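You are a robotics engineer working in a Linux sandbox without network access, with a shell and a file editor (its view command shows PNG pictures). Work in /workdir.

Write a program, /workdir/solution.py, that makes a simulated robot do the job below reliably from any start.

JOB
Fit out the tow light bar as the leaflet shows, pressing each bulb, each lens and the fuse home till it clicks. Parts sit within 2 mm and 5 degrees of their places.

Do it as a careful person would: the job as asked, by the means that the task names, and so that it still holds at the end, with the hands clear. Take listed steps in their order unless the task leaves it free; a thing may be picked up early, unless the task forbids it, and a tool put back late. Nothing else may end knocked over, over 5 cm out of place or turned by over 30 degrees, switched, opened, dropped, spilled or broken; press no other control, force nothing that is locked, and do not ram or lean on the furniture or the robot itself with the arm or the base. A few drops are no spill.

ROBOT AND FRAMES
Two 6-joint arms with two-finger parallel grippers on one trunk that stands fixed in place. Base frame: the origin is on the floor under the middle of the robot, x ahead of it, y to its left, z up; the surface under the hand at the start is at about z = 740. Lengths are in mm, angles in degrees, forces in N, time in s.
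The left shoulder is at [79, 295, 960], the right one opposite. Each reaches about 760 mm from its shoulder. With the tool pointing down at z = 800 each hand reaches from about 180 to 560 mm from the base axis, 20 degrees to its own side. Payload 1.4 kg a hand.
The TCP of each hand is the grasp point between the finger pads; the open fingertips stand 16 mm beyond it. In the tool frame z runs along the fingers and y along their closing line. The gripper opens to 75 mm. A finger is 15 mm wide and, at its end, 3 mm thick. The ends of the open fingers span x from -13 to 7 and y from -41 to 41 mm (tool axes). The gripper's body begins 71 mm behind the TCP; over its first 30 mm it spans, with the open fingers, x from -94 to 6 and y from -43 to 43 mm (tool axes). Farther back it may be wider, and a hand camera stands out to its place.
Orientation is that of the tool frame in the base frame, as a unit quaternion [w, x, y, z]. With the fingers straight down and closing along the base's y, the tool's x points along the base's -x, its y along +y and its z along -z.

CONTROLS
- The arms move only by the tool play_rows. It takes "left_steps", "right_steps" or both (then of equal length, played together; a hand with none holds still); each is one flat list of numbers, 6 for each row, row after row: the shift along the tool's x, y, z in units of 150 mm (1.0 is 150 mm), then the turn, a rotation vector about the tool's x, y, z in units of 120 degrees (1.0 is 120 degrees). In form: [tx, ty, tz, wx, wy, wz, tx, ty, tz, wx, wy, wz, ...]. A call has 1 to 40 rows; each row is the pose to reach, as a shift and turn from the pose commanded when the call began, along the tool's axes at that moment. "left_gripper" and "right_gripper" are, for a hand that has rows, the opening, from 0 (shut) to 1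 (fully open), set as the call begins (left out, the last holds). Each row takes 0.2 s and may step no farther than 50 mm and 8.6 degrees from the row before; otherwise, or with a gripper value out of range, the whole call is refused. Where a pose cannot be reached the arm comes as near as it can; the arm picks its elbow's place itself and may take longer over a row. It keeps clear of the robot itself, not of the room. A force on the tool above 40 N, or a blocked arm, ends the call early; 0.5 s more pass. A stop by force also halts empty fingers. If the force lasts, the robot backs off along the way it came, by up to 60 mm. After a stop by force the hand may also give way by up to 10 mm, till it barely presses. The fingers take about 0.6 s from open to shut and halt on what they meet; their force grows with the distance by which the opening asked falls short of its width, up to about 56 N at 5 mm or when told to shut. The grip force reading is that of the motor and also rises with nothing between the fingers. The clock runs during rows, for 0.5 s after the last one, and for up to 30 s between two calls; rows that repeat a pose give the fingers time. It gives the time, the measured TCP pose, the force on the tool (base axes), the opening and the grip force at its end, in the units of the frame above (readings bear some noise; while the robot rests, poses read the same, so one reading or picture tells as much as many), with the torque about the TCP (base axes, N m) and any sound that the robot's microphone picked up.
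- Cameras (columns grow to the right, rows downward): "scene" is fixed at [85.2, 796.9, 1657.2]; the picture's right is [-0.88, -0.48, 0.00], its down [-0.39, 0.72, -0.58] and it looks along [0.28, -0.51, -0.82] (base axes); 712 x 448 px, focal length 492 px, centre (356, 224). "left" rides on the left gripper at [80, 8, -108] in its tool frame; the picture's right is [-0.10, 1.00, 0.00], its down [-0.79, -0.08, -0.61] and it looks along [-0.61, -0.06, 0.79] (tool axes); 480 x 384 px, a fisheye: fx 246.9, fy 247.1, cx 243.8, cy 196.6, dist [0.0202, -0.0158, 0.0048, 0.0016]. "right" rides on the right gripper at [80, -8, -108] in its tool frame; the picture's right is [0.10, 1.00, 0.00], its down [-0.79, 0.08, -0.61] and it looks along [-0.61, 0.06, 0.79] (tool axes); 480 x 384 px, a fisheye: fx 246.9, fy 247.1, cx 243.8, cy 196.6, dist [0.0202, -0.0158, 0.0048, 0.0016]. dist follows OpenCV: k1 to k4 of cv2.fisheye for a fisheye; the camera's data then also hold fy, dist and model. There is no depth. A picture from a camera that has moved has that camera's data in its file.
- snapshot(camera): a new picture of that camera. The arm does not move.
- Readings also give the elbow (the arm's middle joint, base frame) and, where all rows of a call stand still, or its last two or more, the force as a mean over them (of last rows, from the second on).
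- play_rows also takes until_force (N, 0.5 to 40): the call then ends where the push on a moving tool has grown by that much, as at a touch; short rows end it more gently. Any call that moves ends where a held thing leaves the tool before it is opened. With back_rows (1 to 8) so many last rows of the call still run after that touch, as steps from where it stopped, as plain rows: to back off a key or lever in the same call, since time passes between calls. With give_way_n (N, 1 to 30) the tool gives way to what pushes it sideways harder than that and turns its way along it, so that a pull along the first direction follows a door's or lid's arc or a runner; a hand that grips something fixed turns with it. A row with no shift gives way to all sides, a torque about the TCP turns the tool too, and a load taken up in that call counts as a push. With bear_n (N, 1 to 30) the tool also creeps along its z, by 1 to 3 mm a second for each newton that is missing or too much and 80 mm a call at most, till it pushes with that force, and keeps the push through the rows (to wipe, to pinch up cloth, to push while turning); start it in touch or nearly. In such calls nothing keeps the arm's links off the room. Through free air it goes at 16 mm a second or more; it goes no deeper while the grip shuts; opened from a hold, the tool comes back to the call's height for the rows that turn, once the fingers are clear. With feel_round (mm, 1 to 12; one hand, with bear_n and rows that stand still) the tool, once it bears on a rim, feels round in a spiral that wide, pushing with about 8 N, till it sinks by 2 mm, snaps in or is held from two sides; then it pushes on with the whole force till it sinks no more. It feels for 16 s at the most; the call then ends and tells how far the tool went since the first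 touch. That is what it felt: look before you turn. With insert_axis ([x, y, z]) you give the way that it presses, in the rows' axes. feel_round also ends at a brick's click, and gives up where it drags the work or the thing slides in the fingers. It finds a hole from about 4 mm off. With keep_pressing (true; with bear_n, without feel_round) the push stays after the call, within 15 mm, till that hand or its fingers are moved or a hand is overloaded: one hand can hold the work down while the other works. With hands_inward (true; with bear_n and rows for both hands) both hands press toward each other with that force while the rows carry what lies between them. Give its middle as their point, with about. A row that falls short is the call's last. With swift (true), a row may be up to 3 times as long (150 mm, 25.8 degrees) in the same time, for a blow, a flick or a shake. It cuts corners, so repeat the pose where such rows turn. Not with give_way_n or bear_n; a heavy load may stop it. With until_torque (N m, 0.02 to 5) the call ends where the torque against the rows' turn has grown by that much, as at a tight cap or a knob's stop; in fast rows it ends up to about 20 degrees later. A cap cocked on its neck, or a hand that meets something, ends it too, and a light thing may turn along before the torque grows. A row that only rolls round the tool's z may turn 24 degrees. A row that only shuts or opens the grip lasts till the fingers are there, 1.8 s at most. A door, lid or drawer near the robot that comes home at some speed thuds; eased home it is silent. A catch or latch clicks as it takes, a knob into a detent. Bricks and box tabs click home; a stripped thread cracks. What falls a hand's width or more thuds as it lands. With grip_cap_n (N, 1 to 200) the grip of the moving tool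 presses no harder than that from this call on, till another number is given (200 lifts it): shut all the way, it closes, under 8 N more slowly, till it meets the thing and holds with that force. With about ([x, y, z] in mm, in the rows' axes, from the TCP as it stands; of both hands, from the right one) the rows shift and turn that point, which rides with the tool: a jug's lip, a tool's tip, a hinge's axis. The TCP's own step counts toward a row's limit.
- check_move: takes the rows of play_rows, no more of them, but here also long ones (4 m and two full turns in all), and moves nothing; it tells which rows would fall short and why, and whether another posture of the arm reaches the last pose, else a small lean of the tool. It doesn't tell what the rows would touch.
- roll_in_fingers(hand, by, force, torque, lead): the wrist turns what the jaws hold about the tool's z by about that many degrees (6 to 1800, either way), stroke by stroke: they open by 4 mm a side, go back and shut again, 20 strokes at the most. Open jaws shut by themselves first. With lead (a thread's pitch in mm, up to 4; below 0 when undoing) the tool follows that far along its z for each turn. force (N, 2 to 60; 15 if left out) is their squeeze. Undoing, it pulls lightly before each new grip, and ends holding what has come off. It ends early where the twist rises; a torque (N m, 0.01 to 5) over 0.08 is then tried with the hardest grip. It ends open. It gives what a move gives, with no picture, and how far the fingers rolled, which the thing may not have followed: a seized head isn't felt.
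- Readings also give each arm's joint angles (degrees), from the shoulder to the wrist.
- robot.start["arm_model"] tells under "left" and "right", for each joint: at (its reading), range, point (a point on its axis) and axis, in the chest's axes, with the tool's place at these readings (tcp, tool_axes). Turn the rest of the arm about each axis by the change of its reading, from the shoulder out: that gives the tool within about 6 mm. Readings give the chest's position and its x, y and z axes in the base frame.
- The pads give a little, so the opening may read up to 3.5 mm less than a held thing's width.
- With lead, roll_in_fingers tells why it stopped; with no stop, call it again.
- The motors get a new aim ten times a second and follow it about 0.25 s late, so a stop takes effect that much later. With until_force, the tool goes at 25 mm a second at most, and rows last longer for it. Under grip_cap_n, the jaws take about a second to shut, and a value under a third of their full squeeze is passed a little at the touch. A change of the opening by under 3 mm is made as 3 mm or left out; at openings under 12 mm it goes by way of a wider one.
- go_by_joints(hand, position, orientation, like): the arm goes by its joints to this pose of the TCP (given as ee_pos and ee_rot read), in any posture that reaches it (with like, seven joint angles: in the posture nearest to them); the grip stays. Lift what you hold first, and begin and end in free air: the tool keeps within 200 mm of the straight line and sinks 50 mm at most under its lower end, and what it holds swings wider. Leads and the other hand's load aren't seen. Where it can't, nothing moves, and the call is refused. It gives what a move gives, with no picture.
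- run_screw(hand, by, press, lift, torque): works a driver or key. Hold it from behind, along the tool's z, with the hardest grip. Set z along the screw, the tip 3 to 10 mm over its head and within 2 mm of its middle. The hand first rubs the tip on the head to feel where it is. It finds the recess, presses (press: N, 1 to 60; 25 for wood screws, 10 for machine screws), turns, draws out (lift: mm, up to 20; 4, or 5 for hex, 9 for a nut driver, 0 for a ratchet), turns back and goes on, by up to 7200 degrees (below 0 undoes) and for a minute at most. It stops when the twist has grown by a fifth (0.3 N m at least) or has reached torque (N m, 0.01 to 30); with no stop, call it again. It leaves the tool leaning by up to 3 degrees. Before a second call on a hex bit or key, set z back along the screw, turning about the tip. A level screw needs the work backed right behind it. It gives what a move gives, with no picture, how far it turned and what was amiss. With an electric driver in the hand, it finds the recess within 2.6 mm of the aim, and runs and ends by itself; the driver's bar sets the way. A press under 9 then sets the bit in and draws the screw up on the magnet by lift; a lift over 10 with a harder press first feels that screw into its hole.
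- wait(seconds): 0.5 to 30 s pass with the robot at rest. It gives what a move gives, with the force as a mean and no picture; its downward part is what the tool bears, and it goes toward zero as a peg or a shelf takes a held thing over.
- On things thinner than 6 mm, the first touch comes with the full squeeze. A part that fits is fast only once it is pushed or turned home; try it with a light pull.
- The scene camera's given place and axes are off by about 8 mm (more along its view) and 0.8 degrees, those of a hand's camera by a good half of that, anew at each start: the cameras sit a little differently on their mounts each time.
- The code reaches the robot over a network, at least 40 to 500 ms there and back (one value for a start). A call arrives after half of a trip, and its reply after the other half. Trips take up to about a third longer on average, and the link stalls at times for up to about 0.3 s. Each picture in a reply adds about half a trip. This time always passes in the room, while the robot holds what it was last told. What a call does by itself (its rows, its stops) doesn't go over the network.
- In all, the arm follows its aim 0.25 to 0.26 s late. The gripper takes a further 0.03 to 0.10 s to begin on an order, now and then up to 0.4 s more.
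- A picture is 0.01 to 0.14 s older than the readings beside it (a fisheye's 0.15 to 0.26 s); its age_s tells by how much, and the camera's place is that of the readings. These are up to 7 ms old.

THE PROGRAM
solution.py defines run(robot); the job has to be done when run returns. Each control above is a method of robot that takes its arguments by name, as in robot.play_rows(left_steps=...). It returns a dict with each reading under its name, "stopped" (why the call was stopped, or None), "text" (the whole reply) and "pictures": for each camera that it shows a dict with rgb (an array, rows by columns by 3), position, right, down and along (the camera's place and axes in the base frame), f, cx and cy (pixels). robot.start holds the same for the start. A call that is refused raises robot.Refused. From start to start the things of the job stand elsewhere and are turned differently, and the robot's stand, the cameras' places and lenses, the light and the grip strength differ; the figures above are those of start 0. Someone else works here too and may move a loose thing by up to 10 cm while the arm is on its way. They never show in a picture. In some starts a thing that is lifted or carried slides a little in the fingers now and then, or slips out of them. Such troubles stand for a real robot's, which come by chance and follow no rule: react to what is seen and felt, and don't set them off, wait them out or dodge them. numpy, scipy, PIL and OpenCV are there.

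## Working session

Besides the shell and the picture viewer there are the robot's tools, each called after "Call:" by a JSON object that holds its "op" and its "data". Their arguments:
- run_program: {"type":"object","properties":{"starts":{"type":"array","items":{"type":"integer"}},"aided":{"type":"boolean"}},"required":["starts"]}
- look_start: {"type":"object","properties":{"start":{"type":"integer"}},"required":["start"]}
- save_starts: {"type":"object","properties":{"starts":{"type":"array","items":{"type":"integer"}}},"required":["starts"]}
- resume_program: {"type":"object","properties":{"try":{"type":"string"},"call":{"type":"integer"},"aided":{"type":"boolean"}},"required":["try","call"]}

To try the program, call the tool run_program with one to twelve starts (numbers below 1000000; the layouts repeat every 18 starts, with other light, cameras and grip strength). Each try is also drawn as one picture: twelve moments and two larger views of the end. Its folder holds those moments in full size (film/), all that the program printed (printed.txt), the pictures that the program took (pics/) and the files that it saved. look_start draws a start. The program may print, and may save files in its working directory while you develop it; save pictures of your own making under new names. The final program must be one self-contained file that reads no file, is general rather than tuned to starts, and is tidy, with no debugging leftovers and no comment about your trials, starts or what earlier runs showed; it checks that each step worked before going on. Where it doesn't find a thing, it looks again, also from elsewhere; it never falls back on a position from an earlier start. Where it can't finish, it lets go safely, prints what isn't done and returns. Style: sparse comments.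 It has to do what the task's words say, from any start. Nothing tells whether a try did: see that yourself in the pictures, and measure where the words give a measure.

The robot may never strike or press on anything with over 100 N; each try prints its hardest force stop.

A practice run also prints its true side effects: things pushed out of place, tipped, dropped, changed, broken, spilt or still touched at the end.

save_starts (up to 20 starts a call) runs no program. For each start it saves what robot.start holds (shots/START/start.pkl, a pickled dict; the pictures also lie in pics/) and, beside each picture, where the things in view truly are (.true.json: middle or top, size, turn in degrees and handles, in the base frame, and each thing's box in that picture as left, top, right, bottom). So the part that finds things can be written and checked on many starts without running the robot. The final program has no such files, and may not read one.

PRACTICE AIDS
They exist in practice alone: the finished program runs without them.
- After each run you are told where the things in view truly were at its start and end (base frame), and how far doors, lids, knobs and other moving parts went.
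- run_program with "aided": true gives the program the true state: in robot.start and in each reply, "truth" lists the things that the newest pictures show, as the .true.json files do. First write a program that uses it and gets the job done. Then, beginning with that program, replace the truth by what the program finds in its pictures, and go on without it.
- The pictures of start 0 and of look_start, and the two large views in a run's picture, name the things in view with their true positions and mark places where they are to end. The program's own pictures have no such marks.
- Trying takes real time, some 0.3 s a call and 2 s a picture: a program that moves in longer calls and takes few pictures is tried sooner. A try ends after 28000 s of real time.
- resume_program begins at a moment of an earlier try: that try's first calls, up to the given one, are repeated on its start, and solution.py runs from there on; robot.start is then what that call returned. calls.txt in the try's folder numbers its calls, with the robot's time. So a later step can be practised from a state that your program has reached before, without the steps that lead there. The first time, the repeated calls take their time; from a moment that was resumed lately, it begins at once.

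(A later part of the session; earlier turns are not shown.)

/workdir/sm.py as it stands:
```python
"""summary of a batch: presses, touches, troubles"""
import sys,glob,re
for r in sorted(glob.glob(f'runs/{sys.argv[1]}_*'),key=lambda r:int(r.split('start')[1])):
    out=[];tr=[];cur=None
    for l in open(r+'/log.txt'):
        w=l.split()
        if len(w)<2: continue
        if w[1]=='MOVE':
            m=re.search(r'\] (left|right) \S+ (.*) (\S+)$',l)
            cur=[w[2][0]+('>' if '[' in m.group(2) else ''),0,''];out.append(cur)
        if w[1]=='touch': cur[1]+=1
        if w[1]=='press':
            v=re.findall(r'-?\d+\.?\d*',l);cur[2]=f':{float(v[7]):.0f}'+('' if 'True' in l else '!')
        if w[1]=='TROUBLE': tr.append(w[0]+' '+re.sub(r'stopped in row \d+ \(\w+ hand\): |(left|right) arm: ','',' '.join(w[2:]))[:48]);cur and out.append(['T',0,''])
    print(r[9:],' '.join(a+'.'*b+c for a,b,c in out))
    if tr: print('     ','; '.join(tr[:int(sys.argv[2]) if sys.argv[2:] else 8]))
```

Call:
{"op": "run_program", "data": {"starts": [18,19,20,22,23,24,25,26,27,28,29,30], "aided": true}}

```text
start 18: the program ran to its end; ended at 2106 s after 1192 calls; force stops 0; side effects: none; picture: runs/021_start18/film.png
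truly, at the start (base frame, mm): reflector cup middle [312.0, 411.0, 748.0], turned 3.0 degrees; reflector cup middle [544.0, 541.0, 748.0], turned 148.0 degrees; reflector cup middle [641.0, -21.0, 748.0], turned -170.0 degrees; reflector cup middle [731.0, 508.0, 748.0], turned 50.0 degrees; reflector cup middle [675.0, -232.0, 748.0], turned 155.0 degrees; push-in bulb middle [497.0, 237.0, 751.0], turned 118.0 degrees; amber beehive lens middle [506.0, -215.0, 768.0], turned -60.0 degrees; push-in bulb middle [491.0, 407.0, 754.0], turned 76.0 degrees; red beehive lens middle [314.0, 627.0, 768.0], turned 15.0 degrees; push-in bulb middle [482.0, 36.0, 751.0], turned 126.0 degrees; white beehive lens middle [608.0, -320.0, 768.0], turned 53.0 degrees; push-in bulb middle [259.0, 33.0, 751.0], turned -168.0 degrees; red beehive lens middle [234.0, -112.0, 768.0], turned 120.0 degrees; push-in bulb middle [494.0, 116.0, 751.0], turned 76.0 degrees; amber beehive lens middle [343.0, 235.0, 768.0], turned -100.0 degrees; green fuse middle [349.0, 10.0, 744.0], turned 22.0 degrees
truly, at the end (base frame, mm): amber beehive lens middle [560.0, 15.0, 809.0], turned -44.0 degrees; red beehive lens middle [560.0, 270.0, 809.0], turned -49.0 degrees; white beehive lens middle [560.0, 185.0, 809.0], turned 143.0 degrees; red beehive lens middle [560.0, 100.0, 809.0], turned -106.0 degrees; amber beehive lens middle [560.0, 355.0, 809.0], turned -85.0 degrees; green fuse middle [560.0, -60.0, 797.0], turned 90.0 degrees

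start 19: the program ran to its end; ended at 1460 s after 846 calls; force stops 0; side effects: none; picture: runs/021_start19/film.png
truly, at the start (base frame, mm): reflector cup middle [231.0, 609.0, 748.0], turned -102.0 degrees; reflector cup middle [440.0, 565.0, 748.0], turned 28.0 degrees; reflector cup middle [314.0, 64.0, 748.0], turned -89.0 degrees; reflector cup middle [462.0, 664.0, 748.0], turned 46.0 degrees; reflector cup middle [475.0, 18.0, 748.0], turned -54.0 degrees; push-in bulb middle [523.0, 586.0, 751.0], turned -21.0 degrees; amber beehive lens middle [629.0, -106.0, 768.0], turned -108.0 degrees; push-in bulb middle [567.0, 256.0, 751.0], turned -90.0 degrees; red beehive lens middle [324.0, 478.0, 768.0], turned 1.0 degrees; push-in bulb middle [389.0, 88.0, 751.0], turned -158.0 degrees; white beehive lens middle [508.0, -137.0, 768.0], turned 68.0 degrees; push-in bulb middle [325.0, 204.0, 751.0], turned -174.0 degrees; red beehive lens middle [259.0, 222.0, 768.0], turned -5.0 degrees; push-in bulb middle [322.0, 294.0, 751.0], turned -109.0 degrees; amber beehive lens middle [589.0, 564.0, 768.0], turned 31.0 degrees; green fuse middle [554.0, -18.0, 744.0], turned -27.0 degrees
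truly, at the end (base frame, mm): amber beehive lens middle [510.0, 505.0, 809.0], turned -63.0 degrees; red beehive lens middle [510.0, 420.0, 809.0], turned -15.0 degrees; white beehive lens middle [510.0, 335.0, 809.0], turned 117.0 degrees; red beehive lens middle [510.0, 250.0, 809.0], turned 42.0 degrees; amber beehive lens middle [510.0, 165.0, 809.0], turned -11.0 degrees; green fuse middle [510.0, 90.0, 797.0], turned 89.0 degrees; card box left lid wing middle [333.0, -814.0, 741.0], turned to 0.0 degrees (shut 90.0, open 0.0); card box lid flap middle [445.0, -715.0, 741.0], turned to 0.0 degrees (shut 90.0, open 0.0); bulb block middle [393.0, 313.0, 749.0], turned -90.0 degrees; card box lid middle [445.0, -817.0, 741.0], turned to 0.0 degrees (shut 90.0, open 0.0); card box left back ear middle [323.0, -925.0, 741.0], turned to 0.0 degrees (shut 90.0, open 0.0)
truly, parts that move: card box left lid wing turns from 90 (shut) to 0 (open) degrees: 0 at the start, 0 to 0 on the way, 0 at the end; card box lid flap turns from 90 (shut) to 0 (open) degrees: 0 at the start, 0 to 0 on the way, 0 at the end; card box lid turns from 90 (shut) to 0 (open) degrees: 0 at the start, 0 to 0 on the way, 0 at the end; card box left back ear turns from 90 (shut) to 0 (open) degrees: 0 at the start, 0 to 0 on the way, 0 at the end

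start 20: the program ran to its end; ended at 1763 s after 847 calls; force stops 0; side effects: none; picture: runs/021_start20/film.png
truly, at the start (base frame, mm): reflector cup middle [302.0, 140.0, 748.0], turned 113.0 degrees; reflector cup middle [323.0, 393.0, 748.0], turned 40.0 degrees; reflector cup middle [285.0, -217.0, 748.0], turned -139.0 degrees; reflector cup middle [632.0, 475.0, 748.0], turned -122.0 degrees; reflector cup middle [380.0, -300.0, 748.0], turned 81.0 degrees; push-in bulb middle [400.0, 16.0, 751.0], turned -119.0 degrees; amber beehive lens middle [482.0, -462.0, 768.0], turned -180.0 degrees; push-in bulb middle [343.0, 6.0, 751.0], turned 122.0 degrees; red beehive lens middle [606.0, 338.0, 768.0], turned -179.0 degrees; push-in bulb middle [299.0, -128.0, 751.0], turned -115.0 degrees; white beehive lens middle [385.0, -211.0, 768.0], turned -81.0 degrees; push-in bulb middle [289.0, -365.0, 751.0], turned -135.0 degrees; red beehive lens middle [636.0, -304.0, 768.0], turned -59.0 degrees; push-in bulb middle [567.0, -5.0, 751.0], turned -26.0 degrees; amber beehive lens middle [274.0, 217.0, 768.0], turned -7.0 degrees; green fuse middle [594.0, -128.0, 744.0], turned 129.0 degrees
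truly, at the end (base frame, mm): amber beehive lens middle [510.0, -135.0, 809.0], turned -150.0 degrees; red beehive lens middle [510.0, 120.0, 809.0], turned 167.0 degrees; white beehive lens middle [510.0, 35.0, 809.0], turned -71.0 degrees; red beehive lens middle [510.0, -50.0, 809.0], turned -29.0 degrees; amber beehive lens middle [510.0, 205.0, 809.0], turned 23.0 degrees; green fuse middle [510.0, -210.0, 797.0], turned 90.0 degrees

start 22: the program ran to its end; ended at 1981 s after 961 calls; force stops 0; side effects: none; picture: runs/021_start22/film.png
truly, at the start (base frame, mm): reflector cup middle [590.0, 261.0, 748.0], turned 26.0 degrees; reflector cup middle [226.0, 335.0, 748.0], turned -3.0 degrees; reflector cup middle [559.0, -602.0, 748.0], turned -105.0 degrees; reflector cup middle [505.0, 261.0, 748.0], turned 133.0 degrees; reflector cup middle [618.0, -343.0, 748.0], turned 136.0 degrees; push-in bulb middle [357.0, 296.0, 751.0], turned -51.0 degrees; amber beehive lens middle [482.0, -383.0, 768.0], turned -11.0 degrees; push-in bulb middle [427.0, 123.0, 751.0], turned -97.0 degrees; red beehive lens middle [284.0, -149.0, 768.0], turned -130.0 degrees; push-in bulb middle [344.0, 136.0, 751.0], turned 93.0 degrees; white beehive lens middle [282.0, -264.0, 768.0], turned 21.0 degrees; push-in bulb middle [434.0, -131.0, 751.0], turned 93.0 degrees; red beehive lens middle [411.0, -304.0, 768.0], turned -80.0 degrees; push-in bulb middle [444.0, -69.0, 751.0], turned -95.0 degrees; amber beehive lens middle [341.0, 224.0, 768.0], turned 148.0 degrees; green fuse middle [296.0, -363.0, 744.0], turned -29.0 degrees
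truly, at the end (base frame, mm): reflector cup middle [509.0, 20.0, 788.0], turned -4.0 degrees; reflector cup middle [510.0, -235.0, 788.0], turned -48.0 degrees; reflector cup middle [510.0, -150.0, 788.0], turned -60.0 degrees; reflector cup middle [510.0, 105.0, 788.0], turned 103.0 degrees; reflector cup middle [510.0, -64.0, 788.0], turned 166.0 degrees; push-in bulb middle [510.0, 20.0, 806.0], turned 140.0 degrees; amber beehive lens middle [482.0, -383.0, 768.0], turned -11.0 degrees; push-in bulb middle [510.0, -65.0, 806.0], turned 106.0 degrees; red beehive lens middle [284.0, -149.0, 768.0], turned -130.0 degrees; push-in bulb middle [510.0, -150.0, 806.0], turned 126.0 degrees; white beehive lens middle [282.0, -264.0, 768.0], turned 21.0 degrees; push-in bulb middle [273.0, 83.0, 751.0], turned -100.0 degrees; red beehive lens middle [411.0, -304.0, 768.0], turned -80.0 degrees; push-in bulb middle [444.0, -69.0, 751.0], turned -95.0 degrees; amber beehive lens middle [341.0, 224.0, 768.0], turned 148.0 degrees; green fuse middle [296.0, -363.0, 744.0], turned -29.0 degrees
Stopped: no bulb could be fitted
Not fitted: bulb 1, bulb 5, white lens 3, red lens 2, red lens 4, amber lens 1, amber lens 5, fuse

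start 23: the program ran to its end; ended at 2297 s after 1350 calls; force stops 0; side effects: none; picture: runs/021_start23/film.png
truly, at the start (base frame, mm): reflector cup middle [301.0, 120.0, 748.0], turned -136.0 degrees; reflector cup middle [250.0, 298.0, 748.0], turned 86.0 degrees; reflector cup middle [319.0, -305.0, 748.0], turned 146.0 degrees; reflector cup middle [626.0, 257.0, 748.0], turned 90.0 degrees; reflector cup middle [323.0, -214.0, 748.0], turned 75.0 degrees; push-in bulb middle [258.0, 202.0, 751.0], turned 50.0 degrees; amber beehive lens middle [417.0, -480.0, 768.0], turned -15.0 degrees; push-in bulb middle [422.0, 118.0, 751.0], turned -74.0 degrees; red beehive lens middle [306.0, -115.0, 768.0], turned -8.0 degrees; push-in bulb middle [442.0, -332.0, 751.0], turned 121.0 degrees; white beehive lens middle [396.0, -401.0, 768.0], turned -9.0 degrees; push-in bulb middle [563.0, -134.0, 751.0], turned -108.0 degrees; red beehive lens middle [576.0, -431.0, 768.0], turned 80.0 degrees; push-in bulb middle [436.0, 43.0, 751.0], turned 113.0 degrees; amber beehive lens middle [452.0, 352.0, 768.0], turned -156.0 degrees; green fuse middle [586.0, -201.0, 744.0], turned -1.0 degrees
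truly, at the end (base frame, mm): reflector cup middle [509.0, -235.0, 788.0], turned 10.0 degrees; amber beehive lens middle [510.0, -235.0, 809.0], turned 14.0 degrees; red beehive lens middle [510.0, 20.0, 809.0], turned 21.0 degrees; white beehive lens middle [510.0, -65.0, 809.0], turned 37.0 degrees; push-in bulb middle [510.0, -235.0, 806.0], turned 171.0 degrees; red beehive lens middle [510.0, -150.0, 809.0], turned 112.0 degrees; amber beehive lens middle [510.0, 105.0, 809.0], turned 175.0 degrees; green fuse middle [529.0, -307.0, 792.0], turned 82.0 degrees
Stopped: no fuse could be fitted
Not fitted: fuse

start 24: the program ran to its end; ended at 1883 s after 1103 calls; force stops 0; side effects: none; picture: runs/021_start24/film.png
truly, at the start (base frame, mm): reflector cup middle [314.0, 269.0, 748.0], turned -140.0 degrees; reflector cup middle [602.0, 434.0, 748.0], turned 167.0 degrees; reflector cup middle [563.0, -367.0, 748.0], turned -9.0 degrees; reflector cup middle [464.0, 410.0, 748.0], turned 28.0 degrees; reflector cup middle [626.0, -280.0, 748.0], turned -21.0 degrees; push-in bulb middle [307.0, 50.0, 751.0], turned 121.0 degrees; amber beehive lens middle [342.0, -186.0, 768.0], turned 171.0 degrees; push-in bulb middle [353.0, 84.0, 751.0], turned 178.0 degrees; red beehive lens middle [523.0, 259.0, 768.0], turned 21.0 degrees; push-in bulb middle [313.0, -31.0, 751.0], turned 47.0 degrees; white beehive lens middle [299.0, -272.0, 768.0], turned 162.0 degrees; push-in bulb middle [302.0, 203.0, 751.0], turned 117.0 degrees; red beehive lens middle [657.0, -456.0, 768.0], turned -63.0 degrees; push-in bulb middle [629.0, -1.0, 751.0], turned 33.0 degrees; amber beehive lens middle [614.0, 246.0, 768.0], turned -67.0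 degrees; green fuse middle [367.0, -90.0, 744.0], turned 140.0 degrees
truly, at the end (base frame, mm): reflector cup middle [560.0, -15.0, 788.0], turned -165.0 degrees; reflector cup middle [560.0, 70.0, 788.0], turned 122.0 degrees; reflector cup middle [560.0, -100.0, 788.0], turned 26.0 degrees; reflector cup middle [560.0, 155.0, 788.0], turned 0.0 degrees; reflector cup middle [560.0, -185.0, 788.0], turned 10.0 degrees; push-in bulb middle [560.0, 155.0, 806.0], turned 175.0 degrees; amber beehive lens middle [344.0, -187.0, 768.0], turned 172.0 degrees; push-in bulb middle [560.0, -100.0, 806.0], turned 144.0 degrees; red beehive lens middle [523.0, 259.0, 768.0], turned 21.0 degrees; push-in bulb middle [560.0, -15.0, 806.0], turned 150.0 degrees; white beehive lens middle [279.0, -183.0, 763.0], turned -132.0 degrees; push-in bulb middle [560.0, 70.0, 806.0], turned 144.0 degrees; red beehive lens middle [657.0, -456.0, 768.0], turned -63.0 degrees; push-in bulb middle [560.0, -185.0, 806.0], turned 125.0 degrees; amber beehive lens middle [614.0, 246.0, 768.0], turned -67.0 degrees; green fuse middle [367.0, -90.0, 744.0], turned 140.0 degrees
Stopped: no white lens could be fitted
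Not fitted: white lens 3, red lens 2, red lens 4, amber lens 1, amber lens 5, fuse

start 25: the program ran to its end; ended at 1769 s after 970 calls; force stops 0; side effects: none; picture: runs/021_start25/film.png
truly, at the start (base frame, mm): reflector cup middle [588.0, 252.0, 748.0], turned -57.0 degrees; reflector cup middle [335.0, 139.0, 748.0], turned 87.0 degrees; reflector cup middle [273.0, -473.0, 748.0], turned -152.0 degrees; reflector cup middle [292.0, 320.0, 748.0], turned -57.0 degrees; reflector cup middle [444.0, -447.0, 748.0], turned 87.0 degrees; push-in bulb middle [354.0, -75.0, 751.0], turned 104.0 degrees; amber beehive lens middle [243.0, -346.0, 768.0], turned 68.0 degrees; push-in bulb middle [250.0, 26.0, 751.0], turned -59.0 degrees; red beehive lens middle [578.0, 40.0, 768.0], turned 125.0 degrees; push-in bulb middle [267.0, -129.0, 751.0], turned -148.0 degrees; white beehive lens middle [351.0, -407.0, 768.0], turned 96.0 degrees; push-in bulb middle [259.0, -69.0, 751.0], turned -52.0 degrees; red beehive lens middle [606.0, -413.0, 768.0], turned -37.0 degrees; push-in bulb middle [407.0, -249.0, 751.0], turned 120.0 degrees; amber beehive lens middle [415.0, 203.0, 768.0], turned 152.0 degrees; green fuse middle [314.0, 25.0, 744.0], turned -13.0 degrees
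truly, at the end (base frame, mm): amber beehive lens middle [510.0, -185.0, 809.0], turned 158.0 degrees; red beehive lens middle [510.0, 70.0, 809.0], turned 65.0 degrees; white beehive lens middle [510.0, -15.0, 809.0], turned 140.0 degrees; red beehive lens middle [510.0, -100.0, 809.0], turned 10.0 degrees; amber beehive lens middle [510.0, 155.0, 809.0], turned 152.0 degrees; green fuse middle [510.0, -260.0, 797.0], turned 90.0 degrees

start 26: the program ran to its end; ended at 1666 s after 895 calls; force stops 0; side effects: none; picture: runs/021_start26/film.png
truly, at the start (base frame, mm): reflector cup middle [612.0, 418.0, 748.0], turned -75.0 degrees; reflector cup middle [389.0, 368.0, 748.0], turned -67.0 degrees; reflector cup middle [624.0, 570.0, 748.0], turned -71.0 degrees; reflector cup middle [532.0, -360.0, 748.0], turned -35.0 degrees; push-in bulb middle [622.0, 106.0, 751.0], turned 66.0 degrees; amber beehive lens middle [423.0, -336.0, 768.0], turned -1.0 degrees; push-in bulb middle [485.0, 33.0, 751.0], turned 115.0 degrees; red beehive lens middle [467.0, 345.0, 768.0], turned -88.0 degrees; push-in bulb middle [363.0, 52.0, 751.0], turned 146.0 degrees; white beehive lens middle [376.0, -190.0, 768.0], turned -66.0 degrees; push-in bulb middle [640.0, 309.0, 751.0], turned 34.0 degrees; red beehive lens middle [340.0, 197.0, 768.0], turned -72.0 degrees; push-in bulb middle [519.0, -225.0, 751.0], turned -142.0 degrees; amber beehive lens middle [371.0, 522.0, 768.0], turned 93.0 degrees; green fuse middle [336.0, -21.0, 744.0], turned -74.0 degrees; bulb block middle [443.0, 113.0, 749.0], turned -90.0 degrees
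truly, at the end (base frame, mm): reflector cup middle [560.0, 135.0, 788.0], turned -105.0 degrees; reflector cup middle [560.0, 305.0, 788.0], turned -82.0 degrees; reflector cup middle [560.0, 220.0, 788.0], turned -112.0 degrees; reflector cup middle [560.0, 50.0, 788.0], turned -132.0 degrees; reflector cup middle [560.0, -36.0, 788.0], turned -5.0 degrees; push-in bulb middle [622.0, 106.0, 751.0], turned 66.0 degrees; amber beehive lens middle [423.0, -336.0, 768.0], turned -1.0 degrees; push-in bulb middle [485.0, 33.0, 751.0], turned 115.0 degrees; push-in bulb middle [560.0, -35.0, 806.0], turned -148.0 degrees; white beehive lens middle [376.0, -190.0, 768.0], turned -66.0 degrees; push-in bulb middle [640.0, 309.0, 751.0], turned 34.0 degrees; red beehive lens middle [340.0, 197.0, 768.0], turned -72.0 degrees; push-in bulb middle [267.0, -143.0, 751.0], turned -108.0 degrees; amber beehive lens middle [371.0, 522.0, 768.0], turned 93.0 degrees; green fuse middle [336.0, -21.0, 744.0], turned -74.0 degrees
Stopped: no bulb could be fitted
Not fitted: bulb 2, bulb 3, bulb 4, bulb 5, white lens 3, red lens 2, red lens 4, amber lens 1, amber lens 5, fuse

start 27: the program ran to its end; ended at 2178 s after 1212 calls; force stops 0; side effects: none; picture: runs/021_start27/film.png
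truly, at the start (base frame, mm): reflector cup middle [336.0, 501.0, 748.0], turned 96.0 degrees; reflector cup middle [398.0, 377.0, 748.0], turned 148.0 degrees; reflector cup middle [503.0, -269.0, 748.0], turned 52.0 degrees; reflector cup middle [623.0, 543.0, 748.0], turned 37.0 degrees; reflector cup middle [685.0, -355.0, 748.0], turned 7.0 degrees; push-in bulb middle [492.0, 44.0, 751.0], turned -48.0 degrees; amber beehive lens middle [267.0, -218.0, 768.0], turned 85.0 degrees; push-in bulb middle [392.0, 133.0, 751.0], turned 25.0 degrees; red beehive lens middle [612.0, 395.0, 768.0], turned 24.0 degrees; push-in bulb middle [398.0, 269.0, 751.0], turned -176.0 degrees; white beehive lens middle [398.0, -306.0, 768.0], turned 163.0 degrees; push-in bulb middle [349.0, -167.0, 751.0], turned 135.0 degrees; red beehive lens middle [455.0, -181.0, 768.0], turned 8.0 degrees; push-in bulb middle [602.0, -242.0, 751.0], turned 13.0 degrees; amber beehive lens middle [292.0, 199.0, 768.0], turned -144.0 degrees; green fuse middle [331.0, -49.0, 744.0], turned -61.0 degrees
truly, at the end (base frame, mm): reflector cup middle [560.0, 85.0, 788.0], turned 30.0 degrees; reflector cup middle [559.0, 170.0, 788.0], turned 118.0 degrees; reflector cup middle [560.0, -84.0, 788.0], turned 67.0 degrees; reflector cup middle [560.0, 0.0, 788.0], turned -8.0 degrees; reflector cup middle [560.0, 255.0, 788.0], turned 113.0 degrees; push-in bulb middle [492.0, 44.0, 751.0], turned -48.0 degrees; amber beehive lens middle [267.0, -218.0, 768.0], turned 85.0 degrees; push-in bulb middle [289.0, -16.0, 751.0], turned -89.0 degrees; red beehive lens middle [612.0, 395.0, 768.0], turned 24.0 degrees; push-in bulb middle [560.0, 170.0, 806.0], turned 174.0 degrees; white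 beehive lens middle [398.0, -306.0, 768.0], turned 163.0 degrees; push-in bulb middle [560.0, -85.0, 806.0], turned -159.0 degrees; red beehive lens middle [455.0, -181.0, 768.0], turned 8.0 degrees; push-in bulb middle [602.0, -242.0, 751.0], turned 13.0 degrees; amber beehive lens middle [292.0, 199.0, 768.0], turned -144.0 degrees; green fuse middle [331.0, -49.0, 744.0], turned -61.0 degrees
Stopped: no bulb could be fitted
Not fitted: bulb 2, bulb 3, bulb 5, white lens 3, red lens 2, red lens 4, amber lens 1, amber lens 5, fuse

start 28: the program ran to its end; ended at 1119 s after 617 calls; force stops 0; side effects: lb bulb is still touched; picture: runs/021_start28/film.png
truly, at the start (base frame, mm): reflector cup middle [663.0, 480.0, 748.0], turned -118.0 degrees; reflector cup middle [517.0, 601.0, 748.0], turned 6.0 degrees; reflector cup middle [427.0, -243.0, 748.0], turned -81.0 degrees; reflector cup middle [286.0, 483.0, 748.0], turned -115.0 degrees; reflector cup middle [685.0, -177.0, 748.0], turned 137.0 degrees; push-in bulb middle [435.0, 451.0, 751.0], turned -57.0 degrees; amber beehive lens middle [589.0, -313.0, 768.0], turned 42.0 degrees; push-in bulb middle [311.0, 59.0, 751.0], turned -152.0 degrees; red beehive lens middle [312.0, 226.0, 768.0], turned -61.0 degrees; push-in bulb middle [392.0, -154.0, 751.0], turned -170.0 degrees; white beehive lens middle [308.0, -242.0, 768.0], turned -101.0 degrees; push-in bulb middle [243.0, 102.0, 751.0], turned 123.0 degrees; red beehive lens middle [488.0, -175.0, 768.0], turned -178.0 degrees; push-in bulb middle [383.0, 361.0, 751.0], turned -87.0 degrees; amber beehive lens middle [526.0, 404.0, 768.0], turned -122.0 degrees; green fuse middle [299.0, -63.0, 744.0], turned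 150.0 degrees
truly, at the end (base frame, mm): reflector cup middle [510.0, 305.0, 788.0], turned -132.0 degrees; reflector cup middle [510.0, 219.0, 788.0], turned -38.0 degrees; reflector cup middle [509.0, -35.0, 788.0], turned -66.0 degrees; reflector cup middle [510.0, 50.0, 788.0], turned 170.0 degrees; reflector cup middle [510.0, 136.0, 788.0], turned 167.0 degrees; push-in bulb middle [510.0, 220.0, 806.0], turned 164.0 degrees; amber beehive lens middle [589.0, -313.0, 768.0], turned 42.0 degrees; push-in bulb middle [510.0, -35.0, 806.0], turned 125.0 degrees; red beehive lens middle [312.0, 226.0, 768.0], turned -61.0 degrees; push-in bulb middle [192.0, -567.0, 955.0], turned 136.0 degrees; white beehive lens middle [308.0, -242.0, 768.0], turned -101.0 degrees; push-in bulb middle [510.0, 50.0, 806.0], turned 144.0 degrees; red beehive lens middle [488.0, -175.0, 768.0], turned -178.0 degrees; push-in bulb middle [510.0, 305.0, 806.0], turned -175.0 degrees; amber beehive lens middle [526.0, 404.0, 768.0], turned -122.0 degrees; green fuse middle [299.0, -63.0, 744.0], turned 150.0 degrees
Stopped: no place to put the bulb down
Not fitted: bulb 3, white lens 3, red lens 2, red lens 4, amber lens 1, amber lens 5, fuse

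start 29: the program ran to its end; ended at 2099 s after 1258 calls; force stops 0; side effects: none; picture: runs/021_start29/film.png
truly, at the start (base frame, mm): reflector cup middle [509.0, 115.0, 748.0], turned 9.0 degrees; reflector cup middle [296.0, 0.0, 748.0], turned -87.0 degrees; reflector cup middle [380.0, -562.0, 748.0], turned -29.0 degrees; reflector cup middle [391.0, 161.0, 748.0], turned -113.0 degrees; reflector cup middle [479.0, -624.0, 748.0], turned -82.0 degrees; push-in bulb middle [258.0, -311.0, 751.0], turned -158.0 degrees; amber beehive lens middle [257.0, -478.0, 768.0], turned 123.0 degrees; push-in bulb middle [411.0, -3.0, 751.0], turned -148.0 degrees; red beehive lens middle [276.0, -156.0, 768.0], turned -90.0 degrees; push-in bulb middle [587.0, -175.0, 751.0], turned -26.0 degrees; white beehive lens middle [487.0, -475.0, 768.0], turned 80.0 degrees; push-in bulb middle [416.0, -372.0, 751.0], turned 147.0 degrees; red beehive lens middle [704.0, -466.0, 768.0], turned -62.0 degrees; push-in bulb middle [255.0, -253.0, 751.0], turned 173.0 degrees; amber beehive lens middle [512.0, 200.0, 768.0], turned 119.0 degrees; green fuse middle [354.0, -148.0, 744.0], turned -85.0 degrees
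truly, at the end (base frame, mm): reflector cup middle [511.0, -335.0, 788.0], turned 2.0 degrees; amber beehive lens middle [510.0, -335.0, 809.0], turned -178.0 degrees; red beehive lens middle [510.0, -80.0, 809.0], turned -105.0 degrees; white beehive lens middle [510.0, -165.0, 809.0], turned 170.0 degrees; push-in bulb middle [510.0, -335.0, 806.0], turned -67.0 degrees; red beehive lens middle [510.0, -250.0, 809.0], turned -56.0 degrees; amber beehive lens middle [510.0, 5.0, 809.0], turned 103.0 degrees; green fuse middle [510.0, -410.0, 797.0], turned 89.0 degrees; scrap tray middle [422.0, 865.0, 755.0], turned -90.0 degrees

start 30: the program ran to its end; ended at 2485 s after 1335 calls; force stops 0; side effects: none; picture: runs/021_start30/film.png
truly, at the start (base frame, mm): reflector cup middle [491.0, 408.0, 748.0], turned 21.0 degrees; reflector cup middle [322.0, 18.0, 748.0], turned -88.0 degrees; reflector cup middle [177.0, -196.0, 748.0], turned 18.0 degrees; reflector cup middle [585.0, 445.0, 748.0], turned 47.0 degrees; reflector cup middle [286.0, -159.0, 748.0], turned 25.0 degrees; push-in bulb middle [279.0, 169.0, 751.0], turned 95.0 degrees; push-in bulb middle [440.0, -86.0, 751.0], turned 59.0 degrees; red beehive lens middle [312.0, 385.0, 768.0], turned 94.0 degrees; push-in bulb middle [294.0, -57.0, 751.0], turned 161.0 degrees; white beehive lens middle [345.0, -453.0, 768.0], turned 17.0 degrees; push-in bulb middle [208.0, 94.0, 751.0], turned -137.0 degrees; red beehive lens middle [514.0, -299.0, 768.0], turned -18.0 degrees; push-in bulb middle [289.0, 243.0, 751.0], turned 136.0 degrees; amber beehive lens middle [610.0, 186.0, 768.0], turned -155.0 degrees; green fuse middle [419.0, -312.0, 744.0], turned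 30.0 degrees; bulb block middle [393.0, 13.0, 749.0], turned -90.0 degrees
truly, at the end (base frame, mm): amber beehive lens middle [510.0, -135.0, 809.0], turned 174.0 degrees; red beehive lens middle [510.0, 120.0, 809.0], turned 50.0 degrees; white beehive lens middle [510.0, 35.0, 809.0], turned 75.0 degrees; red beehive lens middle [510.0, -50.0, 809.0], turned 12.0 degrees; amber beehive lens middle [510.0, 205.0, 809.0], turned -156.0 degrees; green fuse middle [521.0, -210.0, 803.0], turned 91.0 degrees
Stopped: no fuse could be fitted
Not fitted: fuse
```

```bash
cd /workdir && python sm.py 021 14
```

```text
start18 c c c c T c. c.. b:27 b> b:20 b> b......... T b......... T b:15 b> b...:15 b> b:14 w T w> w:16 r:14 r.:19 a:18 a:16 f:16
      160 the cup is not between the fingers as it should ; 513 bulb 4 does not go in; 671 bulb 4 does not go in; 899 no room to take the white lens this way
start19 c T c c c c c b.:15 b.:19 b:18 b> T T b> b:13 b> b.:13 w T T w:18 r:18 r:17 a:15 a:19 f> f:20
      79 the cup is not between the fingers as it should ; 366 the held thing left the tool; the commanded pose; 367 in recovery: lost the bulb; 521 the arm was blocked; the commanded pose is now t; 522 in recovery: the arm was blocked; the commanded 
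start20 c c T T T c T c c c c b:11 b:16 b:20 b> T T b:18 b> T b> T T b:16 w.:19 r.:15 r:19 a:19 a:23 f> f:19
      112 SABOTAGE cup [-80.2 -294.1 85.5]; 117 lost the cup; 124 cup 2 is not home False; 150 the cup is not between the fingers as it should ; 403 SABOTAGE bulb [-146.8 -100.1 76.8]; 406 lost the bulb; 471 held back; 511 SABOTAGE bulb [-191.7 -227.6 226.0]; 514 lost the bulb
start22 c. c c c c> T T c b:14 b:19 b> b:19 b> b T T T b T T b T T b T T b T T b T T b T T b T T b T T b T T b T T
      222 SABOTAGE cup [-233.8 343.6 81.4]; 225 lost the cup; 449 SABOTAGE bulb [-251.5 136.1 77.0]; 455 lost the bulb; 477 bulb 1 is not home False; 504 the bulb is not between the fingers as it should; 526 bulb 1 is not home False; 550 the bulb is not between the fingers as it should; 572 bulb 1 is not home False; 596 the bulb is not between the fingers as it should; 618 bulb 1 is not home False; 644 the bulb is not between the fingers as it should; 668 bulb 1 is not home False; 693 the bulb is not between the fingers as it should
start23 c. c.. c c c b> b:15 b> b:18 b> b..:19 b> b:15 b> b:14 w.:20 r..:21 r:19 a:19 a:22 f> f:34! T T f T T f T T f T T f T T f> T T f T T f> T T f> T T f> T T f> T T
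      888 the arm was blocked (hand on something outside);; 892 fuse is not home None; 904 the fuse is not between the fingers as it should; 924 fuse is not home False; 946 the fuse is not between the fingers as it should; 968 fuse is not home False; 991 the fuse is not between the fingers as it should; 1013 fuse is not home False; 1036 the fuse is not between the fingers as it should; 1058 fuse is not home False; 1082 the fuse is not between the fingers as it should; 1103 fuse is not home False; 1129 the fuse is not between the fingers as it should; 1151 fuse is not home False
start24 b> c c. c. c c b.:16 b:15 b.:16 b:15 b:19 w:24! T T T w T T w T T w:24! T T w T T w T T w T T w T T w T T w T T w> T T w> T T
      509 SABOTAGE white lens [-261.8 -251.6 71.2]; 513 lost the white lens; 541 white lens 3 is not home False; 567 the white lens is not between the fingers as it ; 590 white lens 3 is not home False; 615 the white lens is not between the fingers as it ; 637 white lens 3 is not home False; 659 the white lens is not between the fingers as it ; 689 white lens 3 is not home True; 713 the white lens is not between the fingers as it ; 737 white lens 3 is not home False; 765 the white lens is not between the fingers as it ; 787 white lens 3 is not home False; 820 the white lens is not between the fingers as it 
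start25 r> c c c c c. b:19 b> b..:20 b> b...:16 b> b........:16 b> b:16 w.:20 r:18 r:15 a:20 a.:14 f> f:17
start26 c c.. c c... c> c b:20 b> b T T T b T T b T T b T T b T T b T T b T T b T T b T T b T T b T T
      364 SABOTAGE bulb [-326.8 -331.0 82.7]; 369 lost the bulb; 392 bulb 3 is not home False; 422 the bulb is not between the fingers as it should; 444 bulb 3 is not home False; 465 the bulb is not between the fingers as it should; 487 bulb 3 is not home False; 513 the bulb is not between the fingers as it should; 538 bulb 3 is not home False; 567 the bulb is not between the fingers as it should; 592 bulb 3 is not home False; 620 the bulb is not between the fingers as it should; 640 bulb 3 is not home False; 669 the fingers do not get round the bulb
start27 c c T T T c c c c> c b......... T b:20 b:21 b> b......... T b T T T b T T b T T b T T b T T b T T b T T T b T T b T T b T T
      114 SABOTAGE cup [-177.5 398.6 77.8]; 119 lost the cup; 127 cup 3 is not home False; 406 bulb 4 does not go in; 693 bulb 2 does not go in; 728 SABOTAGE bulb [-326.7 -192.3 102.3]; 733 lost the bulb; 753 bulb 2 is not home False; 780 the bulb is not between the fingers as it should; 803 bulb 2 is not home False; 831 the bulb is not between the fingers as it should; 859 bulb 2 is not home False; 887 the bulb is not between the fingers as it should; 908 bulb 2 is not home False
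start28 c c c c c b:15 b....:14 b.:14 b:15 b> b......... T T T T T T
      602 bulb 3 does not go in; 606 in recovery: no place to put the bulb down; 609 in recovery: no place to put the bulb down; 611 in recovery: no place to put the bulb down; 613 in recovery: no place to put the bulb down; 615 in recovery: no place to put the bulb down
start29 c T T T c T T T c c c.. c. c T T T c b...:15 b:14 b.:17 b.. T b......... T b:16 b> b:19 w:20 r:16 r:21 a:21 a:19 f> f> f:28! T f:18 T
      96 SABOTAGE cup [40.3 -146.0 96.2]; 101 lost the cup; 108 cup 3 is not home False; 134 SABOTAGE cup [-162.5 142.9 77.5]; 139 lost the cup; 146 cup 3 is not home False; 330 SABOTAGE cup [66.6 -120.8 87.4]; 335 lost the cup; 343 cup 2 is not home False; 597 the arm was blocked (hand on something outside);; 776 bulb 4 does not go in; 1224 fuse is not home True; 1239 held back
start30 c c c c c b..:15 b:21 b:14 b> b.:16 b> b:16 w..:20 r:16 r:16 a..:15 T a T a:21 f T f T T f T T f T T f T T f T T f T T f T T f T T f T T f> T T f> T T
      692 none to be had amber lens; 735 the amber lens is no longer there; 838 fuse is not home False; 850 the fuse is not between the fingers as it should; 872 fuse is not home False; 893 the fuse is not between the fingers as it should; 914 fuse is not home False; 935 the fuse is not between the fingers as it should; 956 fuse is not home False; 976 the fuse is not between the fingers as it should; 997 fuse is not home False; 1019 the fuse is not between the fingers as it should; 1040 fuse is not home False; 1063 the fuse is not between the fingers as it should
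```

```bash
cd /workdir && cat an32.py an10.py; grep -n "MOVE bulb\|held\|touch\|TROUBLE" runs/021_start18/log.txt | awk -F: '{print $2}' | awk '$1>400 && $1<680' | cut -c1-150
```

```text
"""touches: est vs truth"""
from tr import *
run=sys.argv[1];S,L=load(f'runs/{run}/calls.pkl');ST=load(f'runs/{run}/states.pkl');B=barframe(ST);first=None
for l in open(f'runs/{run}/log.txt'):
    w=l.split()
    if len(w)<2 or not int(sys.argv[2])<=int(w[0])<=int(sys.argv[3]): continue
    k=int(w[0])
    def row(k):
        n,kw,r=L[k-1];side='left' if 'left_steps' in kw else 'right';s=ST[k][side];ld=s['load'];P=s['pose']@ld[1]
        c=(P@[0,0,CZ.get(ld[0],12.5),1])[:3];t=min([t for t in truths(r,B) if t[0]==ld[0]],key=lambda t:norm(t[1]-c));o=np.array([0,round(c[1]/85)*85,0])
        return f"{k} est {f(c-o)} {f(untwist(P)[3:5]/DEG) if abs(np.arctan2(P[1,0],P[0,0]))<9 else ''} true {f(t[1]-o).replace('.0','')} {t[2]} F {f(r[side+'_ft_force'])}"
    if w[1]=='step' and first is None: first=row(k)
    if w[1]=='touch': print(w[2],w[3],first,'->',row(k));first=None
    if w[1] in('held','MOVE','bar'): print('     ',l.strip()[:80]) if len(sys.argv)>4 else 0
from dev import *
run=sys.argv[1];S,L=load(f'runs/{run}/calls.pkl');ST=load(f'runs/{run}/states.pkl');K={k.name:k for k in KINDS}
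ims=[]
for k in map(int,sys.argv[2:]):
    n,kw,r=L[k-1];side=kw['camera'];a=ST[k][side];kind,P=a['load']
    v=View(r['pictures'][side],a['mount']);im=canvas(v,4)
    u=v.pixels(K[kind].outline(v,P)[:,:3],P);dots(im,u[::2],(0,255,0),4,1.2)
    c=(v.pixels(P[None,:3,3])[0]*4).astype(int);im=im[c[1]-200:c[1]+200,c[0]-200:c[0]+200].copy();cv2.putText(im,str(k),(4,16),0,.6,(0,255,255));ims.append(im)
montage(ims,4,'v/a.png')
409 touch [0.0 0.0] [2.9 -0.7 54.1] 4.30
411 held 0.67 [-0.2 -0.1 -0.1] [-0.4 1.1 -0.2]
424 touch [0.0 0.0] [2.9 0.0 53.6] 4.90
426 held 0.69 [0.2 0.0 -0.4] [-0.3 0.7 -0.0]
435 touch [-1.0 0.0] [1.7 -0.1 53.9] 5.00
437 held 0.68 [0.2 0.0 -0.2] [-0.1 0.2 0.1]
446 touch [0.0 0.5] [2.7 -0.3 54.1] 4.70
448 held 0.67 [0.0 -0.1 0.1] [-0.2 0.1 0.2]
459 touch [-2.0 0.5] [0.8 0.9 53.6] 4.60
461 held 0.66 [0.0 -0.0 -0.0] [-0.1 0.1 -0.0]
471 touch [-3.0 -0.5] [0.2 -0.8 52.9] 5.30
473 held 0.67 [0.0 0.4 -2.0] [0.6 0.8 -0.3]
484 touch [-0.5 2.5] [2.4 2.7 54.4] 4.30
486 held 0.66 [0.4 0.0 -0.5] [-0.4 0.4 0.3]
494 touch [-3.0 2.0] [-0.2 1.7 54.9] 4.60
496 held 0.59 [-0.6 -0.1 0.6] [0.8 0.2 -1.3]
511 touch [0.5 -3.0] [3.0 -2.9 54.5] 4.20
513 held 0.62 [0.1 0.2 -0.4] [0.9 0.0 -0.4]
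513 TROUBLE bulb 4 does not go in
516 held 0.60 [0.1 0.0 -0.4] [-0.1 0.1 0.2]
535 MOVE bulb [-312.8 -118.9 12.0] left 0.37 bulb 4 57.00
545 held 0.76 [-1.5 0.0 -0.7] [-0.0 1.0 0.0]
549 held 0.62 [0.3 0.1 -0.9] [-0.4 0.7 -0.5]
555 touch [0.0 0.0] [1.9 -0.4 52.6] 4.10
557 held 0.68 [3.4 0.0 -6.9] [-1.7 2.5 2.4]
567 touch [-1.5 -0.5] [1.0 0.1 54.5] 4.30
569 held 0.62 [0.6 0.3 -0.7] [0.5 -0.1 -0.5]
583 touch [-2.0 0.5] [0.6 0.2 53.6] 4.60
585 held 0.60 [0.2 0.1 -0.4] [0.2 -0.1 0.0]
598 touch [-2.0 -0.5] [0.7 -0.4 53.9] 4.50
600 held 0.62 [0.0 -0.1 0.2] [-0.0 0.2 0.1]
612 touch [-2.0 1.5] [0.8 2.2 54.1] 4.10
614 held 0.62 [0.2 0.1 -0.7] [0.3 -0.0 -0.2]
627 touch [-1.5 -1.5] [1.2 -1.6 53.8] 4.60
629 held 0.60 [0.2 0.1 -0.5] [0.3 0.1 -0.2]
642 touch [-3.5 0.0] [-0.9 -0.1 53.9] 4.50
644 held 0.61 [0.3 -0.0 -0.7] [0.0 -0.1 0.0]
656 touch [-3.0 -1.5] [-0.5 -1.7 53.8] 4.50
658 held 0.61 [0.3 0.1 -0.9] [-0.1 -0.0 -0.2]
669 touch [-3.0 1.5] [-1.0 2.0 54.3] 4.60
671 held 0.63 [0.2 0.1 -0.4] [0.1 0.0 -0.0]
671 TROUBLE bulb 4 does not go in
674 held 0.70 [0.3 0.0 -0.5] [0.4 0.3 -0.0]
```

```bash
cd /workdir && python an32.py 021_start18 395 675 | cut -c1-170; python tr.py 021_start18 403 412 | cut -c1-150
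```

```text
[0.0 0.0] 403 est [0.7 1.3 78.0] [-0.0 0.0] true [1 2 78] 8 F [0.2 -0.3 0.4] -> 409 est [2.6 -0.7 76.9] [0.0 -0.7] true [4 0 78] 9 F [0.4 0.4 4.3]
[0.0 0.0] 416 est [0.3 0.3 77.9] [0.1 0.0] true [1 1 78] 9 F [-0.2 -0.3 -0.1] -> 424 est [2.5 0.1 76.4] [-0.0 -0.9] true [4 0 78] 9 F [-0.3 -0.3 4.9]
[-1.0 0.0] 430 est [-1.1 -1.0 77.1] [-0.2 0.1] true [0 1 77] 9 F [-1.3 -0.1 1.3] -> 435 est [1.4 -0.1 76.7] [-0.0 -0.8] true [3 1 78] 9 F [-2.0 0.7 5.0]
[0.0 0.5] 441 est [0.3 0.9 77.8] [-0.2 -0.0] true [2 1 78] 8 F [-0.3 -0.1 0.6] -> 446 est [2.4 -0.3 76.9] [-0.0 -0.7] true [4 1 78] 8 F [-2.2 -0.4 4.7]
[-2.0 0.5] 454 est [-1.6 0.7 77.5] [-0.0 -0.1] true [0 2 77] 8 F [-1.0 0.1 0.1] -> 459 est [0.6 1.0 76.4] [-0.1 -0.6] true [2 1 78] 8 F [-1.9 -0.6 4.6]
[-3.0 -0.5] 466 est [-2.7 -0.2 76.6] [0.1 0.0] true [-1 1 77] 7 F [-1.1 0.7 0.5] -> 471 est [-0.0 -0.7 75.7] [-0.1 -0.6] true [1 0 77] 3 F [-3.0 0.0 5.3]
[-0.5 2.5] 477 est [0.3 2.2 78.6] [0.1 -0.2] true [3 2 78] 4 F [-0.3 0.3 0.1] -> 484 est [2.1 2.7 77.2] [-0.1 -0.7] true [5 2 78] 4 F [0.6 -0.2 4.3]
[-3.0 2.0] 492 est [-2.1 1.2 78.2] [-0.2 -0.3] true [1 2 78] 3 F [-1.2 -0.4 2.1] -> 494 est [-0.5 1.8 77.7] [-0.2 -0.7] true [2 2 78] 1 F [-2.9 -0.4 4.6]
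[0.5 -3.0] 502 est [1.6 -3.5 78.8] [-0.0 -0.2] true [3 -2 78] 2 F [-0.8 1.0 1.0] -> 511 est [2.7 -2.8 77.3] [-0.2 -0.6] true [5 -2 78] 2 F [0.8 -0.3 4.2]
[0.0 0.0] 553 est [-0.2 0.3 76.0] [0.2 -0.1] true [0 0 76] 2 F [0.1 -0.4 0.4] -> 555 est [1.6 -0.4 75.4] [0.0 -0.7] true [1 0 76] 3 F [-3.4 0.2 4.1]
[-1.5 -0.5] 561 est [-0.4 -0.3 78.8] [-0.0 -0.4] true [7 -1 79] 1 F [0.6 0.6 0.0] -> 567 est [0.7 0.0 77.3] [0.2 -0.6] true [9 -1 78] 1 F [-0.5 -0.4 4.3]
[-2.0 0.5] 575 est [-2.3 0.4 78.2] [-0.2 0.1] true [6 0 78] 1 F [0.3 -0.4 -0.4] -> 583 est [0.4 0.2 76.4] [0.1 -0.6] true [10 0 78] 1 F [-1.6 -0.3 4.6]
[-2.0 -0.5] 590 est [-2.3 -0.4 78.1] [-0.0 -0.0] true [7 0 78] 1 F [0.3 -1.2 0.4] -> 598 est [0.4 -0.3 76.7] [-0.1 -0.8] true [10 -1 78] 1 F [0.4 1.0 4.5]
[-2.0 1.5] 606 est [-0.4 1.2 77.8] [-0.1 -0.4] true [9 0 78] 1 F [-0.5 0.5 0.8] -> 612 est [0.5 2.3 76.9] [-0.1 -0.8] true [10 0 78] 1 F [-1.6 0.0 4.1]
[-1.5 -1.5] 619 est [-1.2 -1.8 78.3] [-0.1 -0.3] true [9 -3 78] 1 F [-0.1 0.2 0.9] -> 627 est [0.9 -1.5 76.6] [-0.1 -0.7] true [11 -3 78] 0 F [0.3 0.1 4.6]
[-3.5 0.0] 635 est [-1.9 0.9 77.8] [0.0 -0.4] true [8 0 78] 1 F [0.2 -0.4 1.0] -> 642 est [-1.3 -0.0 76.7] [-0.1 -0.8] true [10 -1 78] 0 F [-0.8 0.4 4.5]
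[-3.0 -1.5] 649 est [-1.3 -2.6 78.5] [0.1 -0.5] true [10 -2 78] 1 F [-0.5 0.6 -0.7] -> 656 est [-0.7 -1.7 76.6] [-0.1 -0.7] true [11 -2 78] 0 F [0.9 0.4 4.5]
[-3.0 1.5] 662 est [-2.5 1.7 78.5] [-0.1 -0.1] true [9 0 78] 1 F [-0.9 -0.7 1.0] -> 669 est [-1.3 2.1 77.1] [-0.1 -0.7] true [11 1 78] 0 F [-1.9 0.6 4.6]
403 l [0.7 1.3 78.0] [-0.0 0.0] true  [1 2 78] 8 F [0.2 -0.3 0.4] w 24.0   
404 l [3.6 -1.1 77.5] [-0.1 -0.9] true  [4 0 78] 9 F [0.0 -0.8 1.5] w 24.0   
405 l [3.5 -0.7 77.3] [-0.1 -1.2] true  [4 0 78] 9 F [0.0 0.1 2.0] w 24.0   
406 l [3.4 -0.8 77.3] [0.0 -1.1] true  [4 0 78] 9 F [1.1 0.1 1.4] w 24.0   
407 l [3.1 0.4 77.3] [-0.0 -0.9] true  [4 0 78] 9 F [1.1 -0.7 2.2] w 24.0   
408 l [2.8 -0.2 77.0] [-0.0 -0.8] true  [4 0 78] 9 F [-0.6 0.5 3.5] w 24.0   
409 l [2.6 -0.7 76.9] [0.0 -0.7] true  [4 0 78] 9 F [0.4 0.4 4.3] w 24.0   
410 l [1.0 -0.3 83.2] [0.2 0.0] true  [2 1 83] 8 F [-0.3 0.4 -0.4] w 24.0   
411 snapshot held 0.67 [-0.2 -0.1 -0.1] [-0.4 1.1 -0.2]
412 l [1.4 -1.3 84.9] [-0.1 0.1] true  [2 -1 84] 9 F [-0.2 -0.1 -0.7] w 24.0   
```

```bash
cd /workdir && grep -h "MOVE bulb" runs/021_start{18,25,27,28,29,19,20,24}/log.txt | grep -v "\] [0-9.]*$" | awk '{print $1,$(NF-4),$(NF-3),$(NF-1),$NF}' | tr '\n' ';' ; echo; python an10.py 021_start18 411 426 473 513 549 557 585 658
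```

```text
257 left 0.72 1 61.00;317 right 0.43 2 45.00;384 left 0.56 4 49.00;535 left 0.37 4 57.00;695 left 3.26 4 61.00;755 left 1.81 3 53.00;853 left 2.05 5 61.00;245 right 0.37 5 57.00;305 right 0.57 1 57.00;381 left 0.42 3 49.00;472 left 0.94 4 49.00;640 left 0.42 2 57.00;272 left 0.90 4 49.00;430 left 0.52 4 57.00;470 right 2.55 1 73.00;532 right 0.70 2 53.00;717 right 0.18 2 53.00;769 left 4.96 3 49.00;819 right 11.40 3 45.00;875 left 17.19 3 45.00;924 left 24.01 3 37.00;972 left 29.51 3 49.00;1025 left 34.96 3 49.00;1072 left 41.37 3 41.00;1120 right 49.14 3 57.00;1165 left 53.63 3 41.00;217 left 0.66 2 61.00;253 left 1.13 5 53.00;334 left 1.67 4 53.00;377 left 1.95 1 57.00;439 right 0.75 3 61.00;388 right 0.08 3 49.00;471 right 0.27 5 45.00;504 right 2.12 1 53.00;554 right 9.18 2 77.00;622 left 1.70 4 53.00;798 left 0.19 4 53.00;864 left 1.34 2 65.00;229 left 1.18 1 57.00;273 left 1.56 4 65.00;317 left 4.39 5 73.00;402 right 1.05 2 65.00;466 left 0.40 3 53.00;276 right 0.49 2 57.00;316 right 0.62 4 49.00;356 left 1.41 3 65.00;418 right 1.50 5 65.00;525 right 2.15 1 65.00;272 left 0.20 4 53.00;319 left 0.44 1 57.00;358 left 1.10 5 61.00;408 left 1.47 2 65.00;452 left 1.74 3 65.00;
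```

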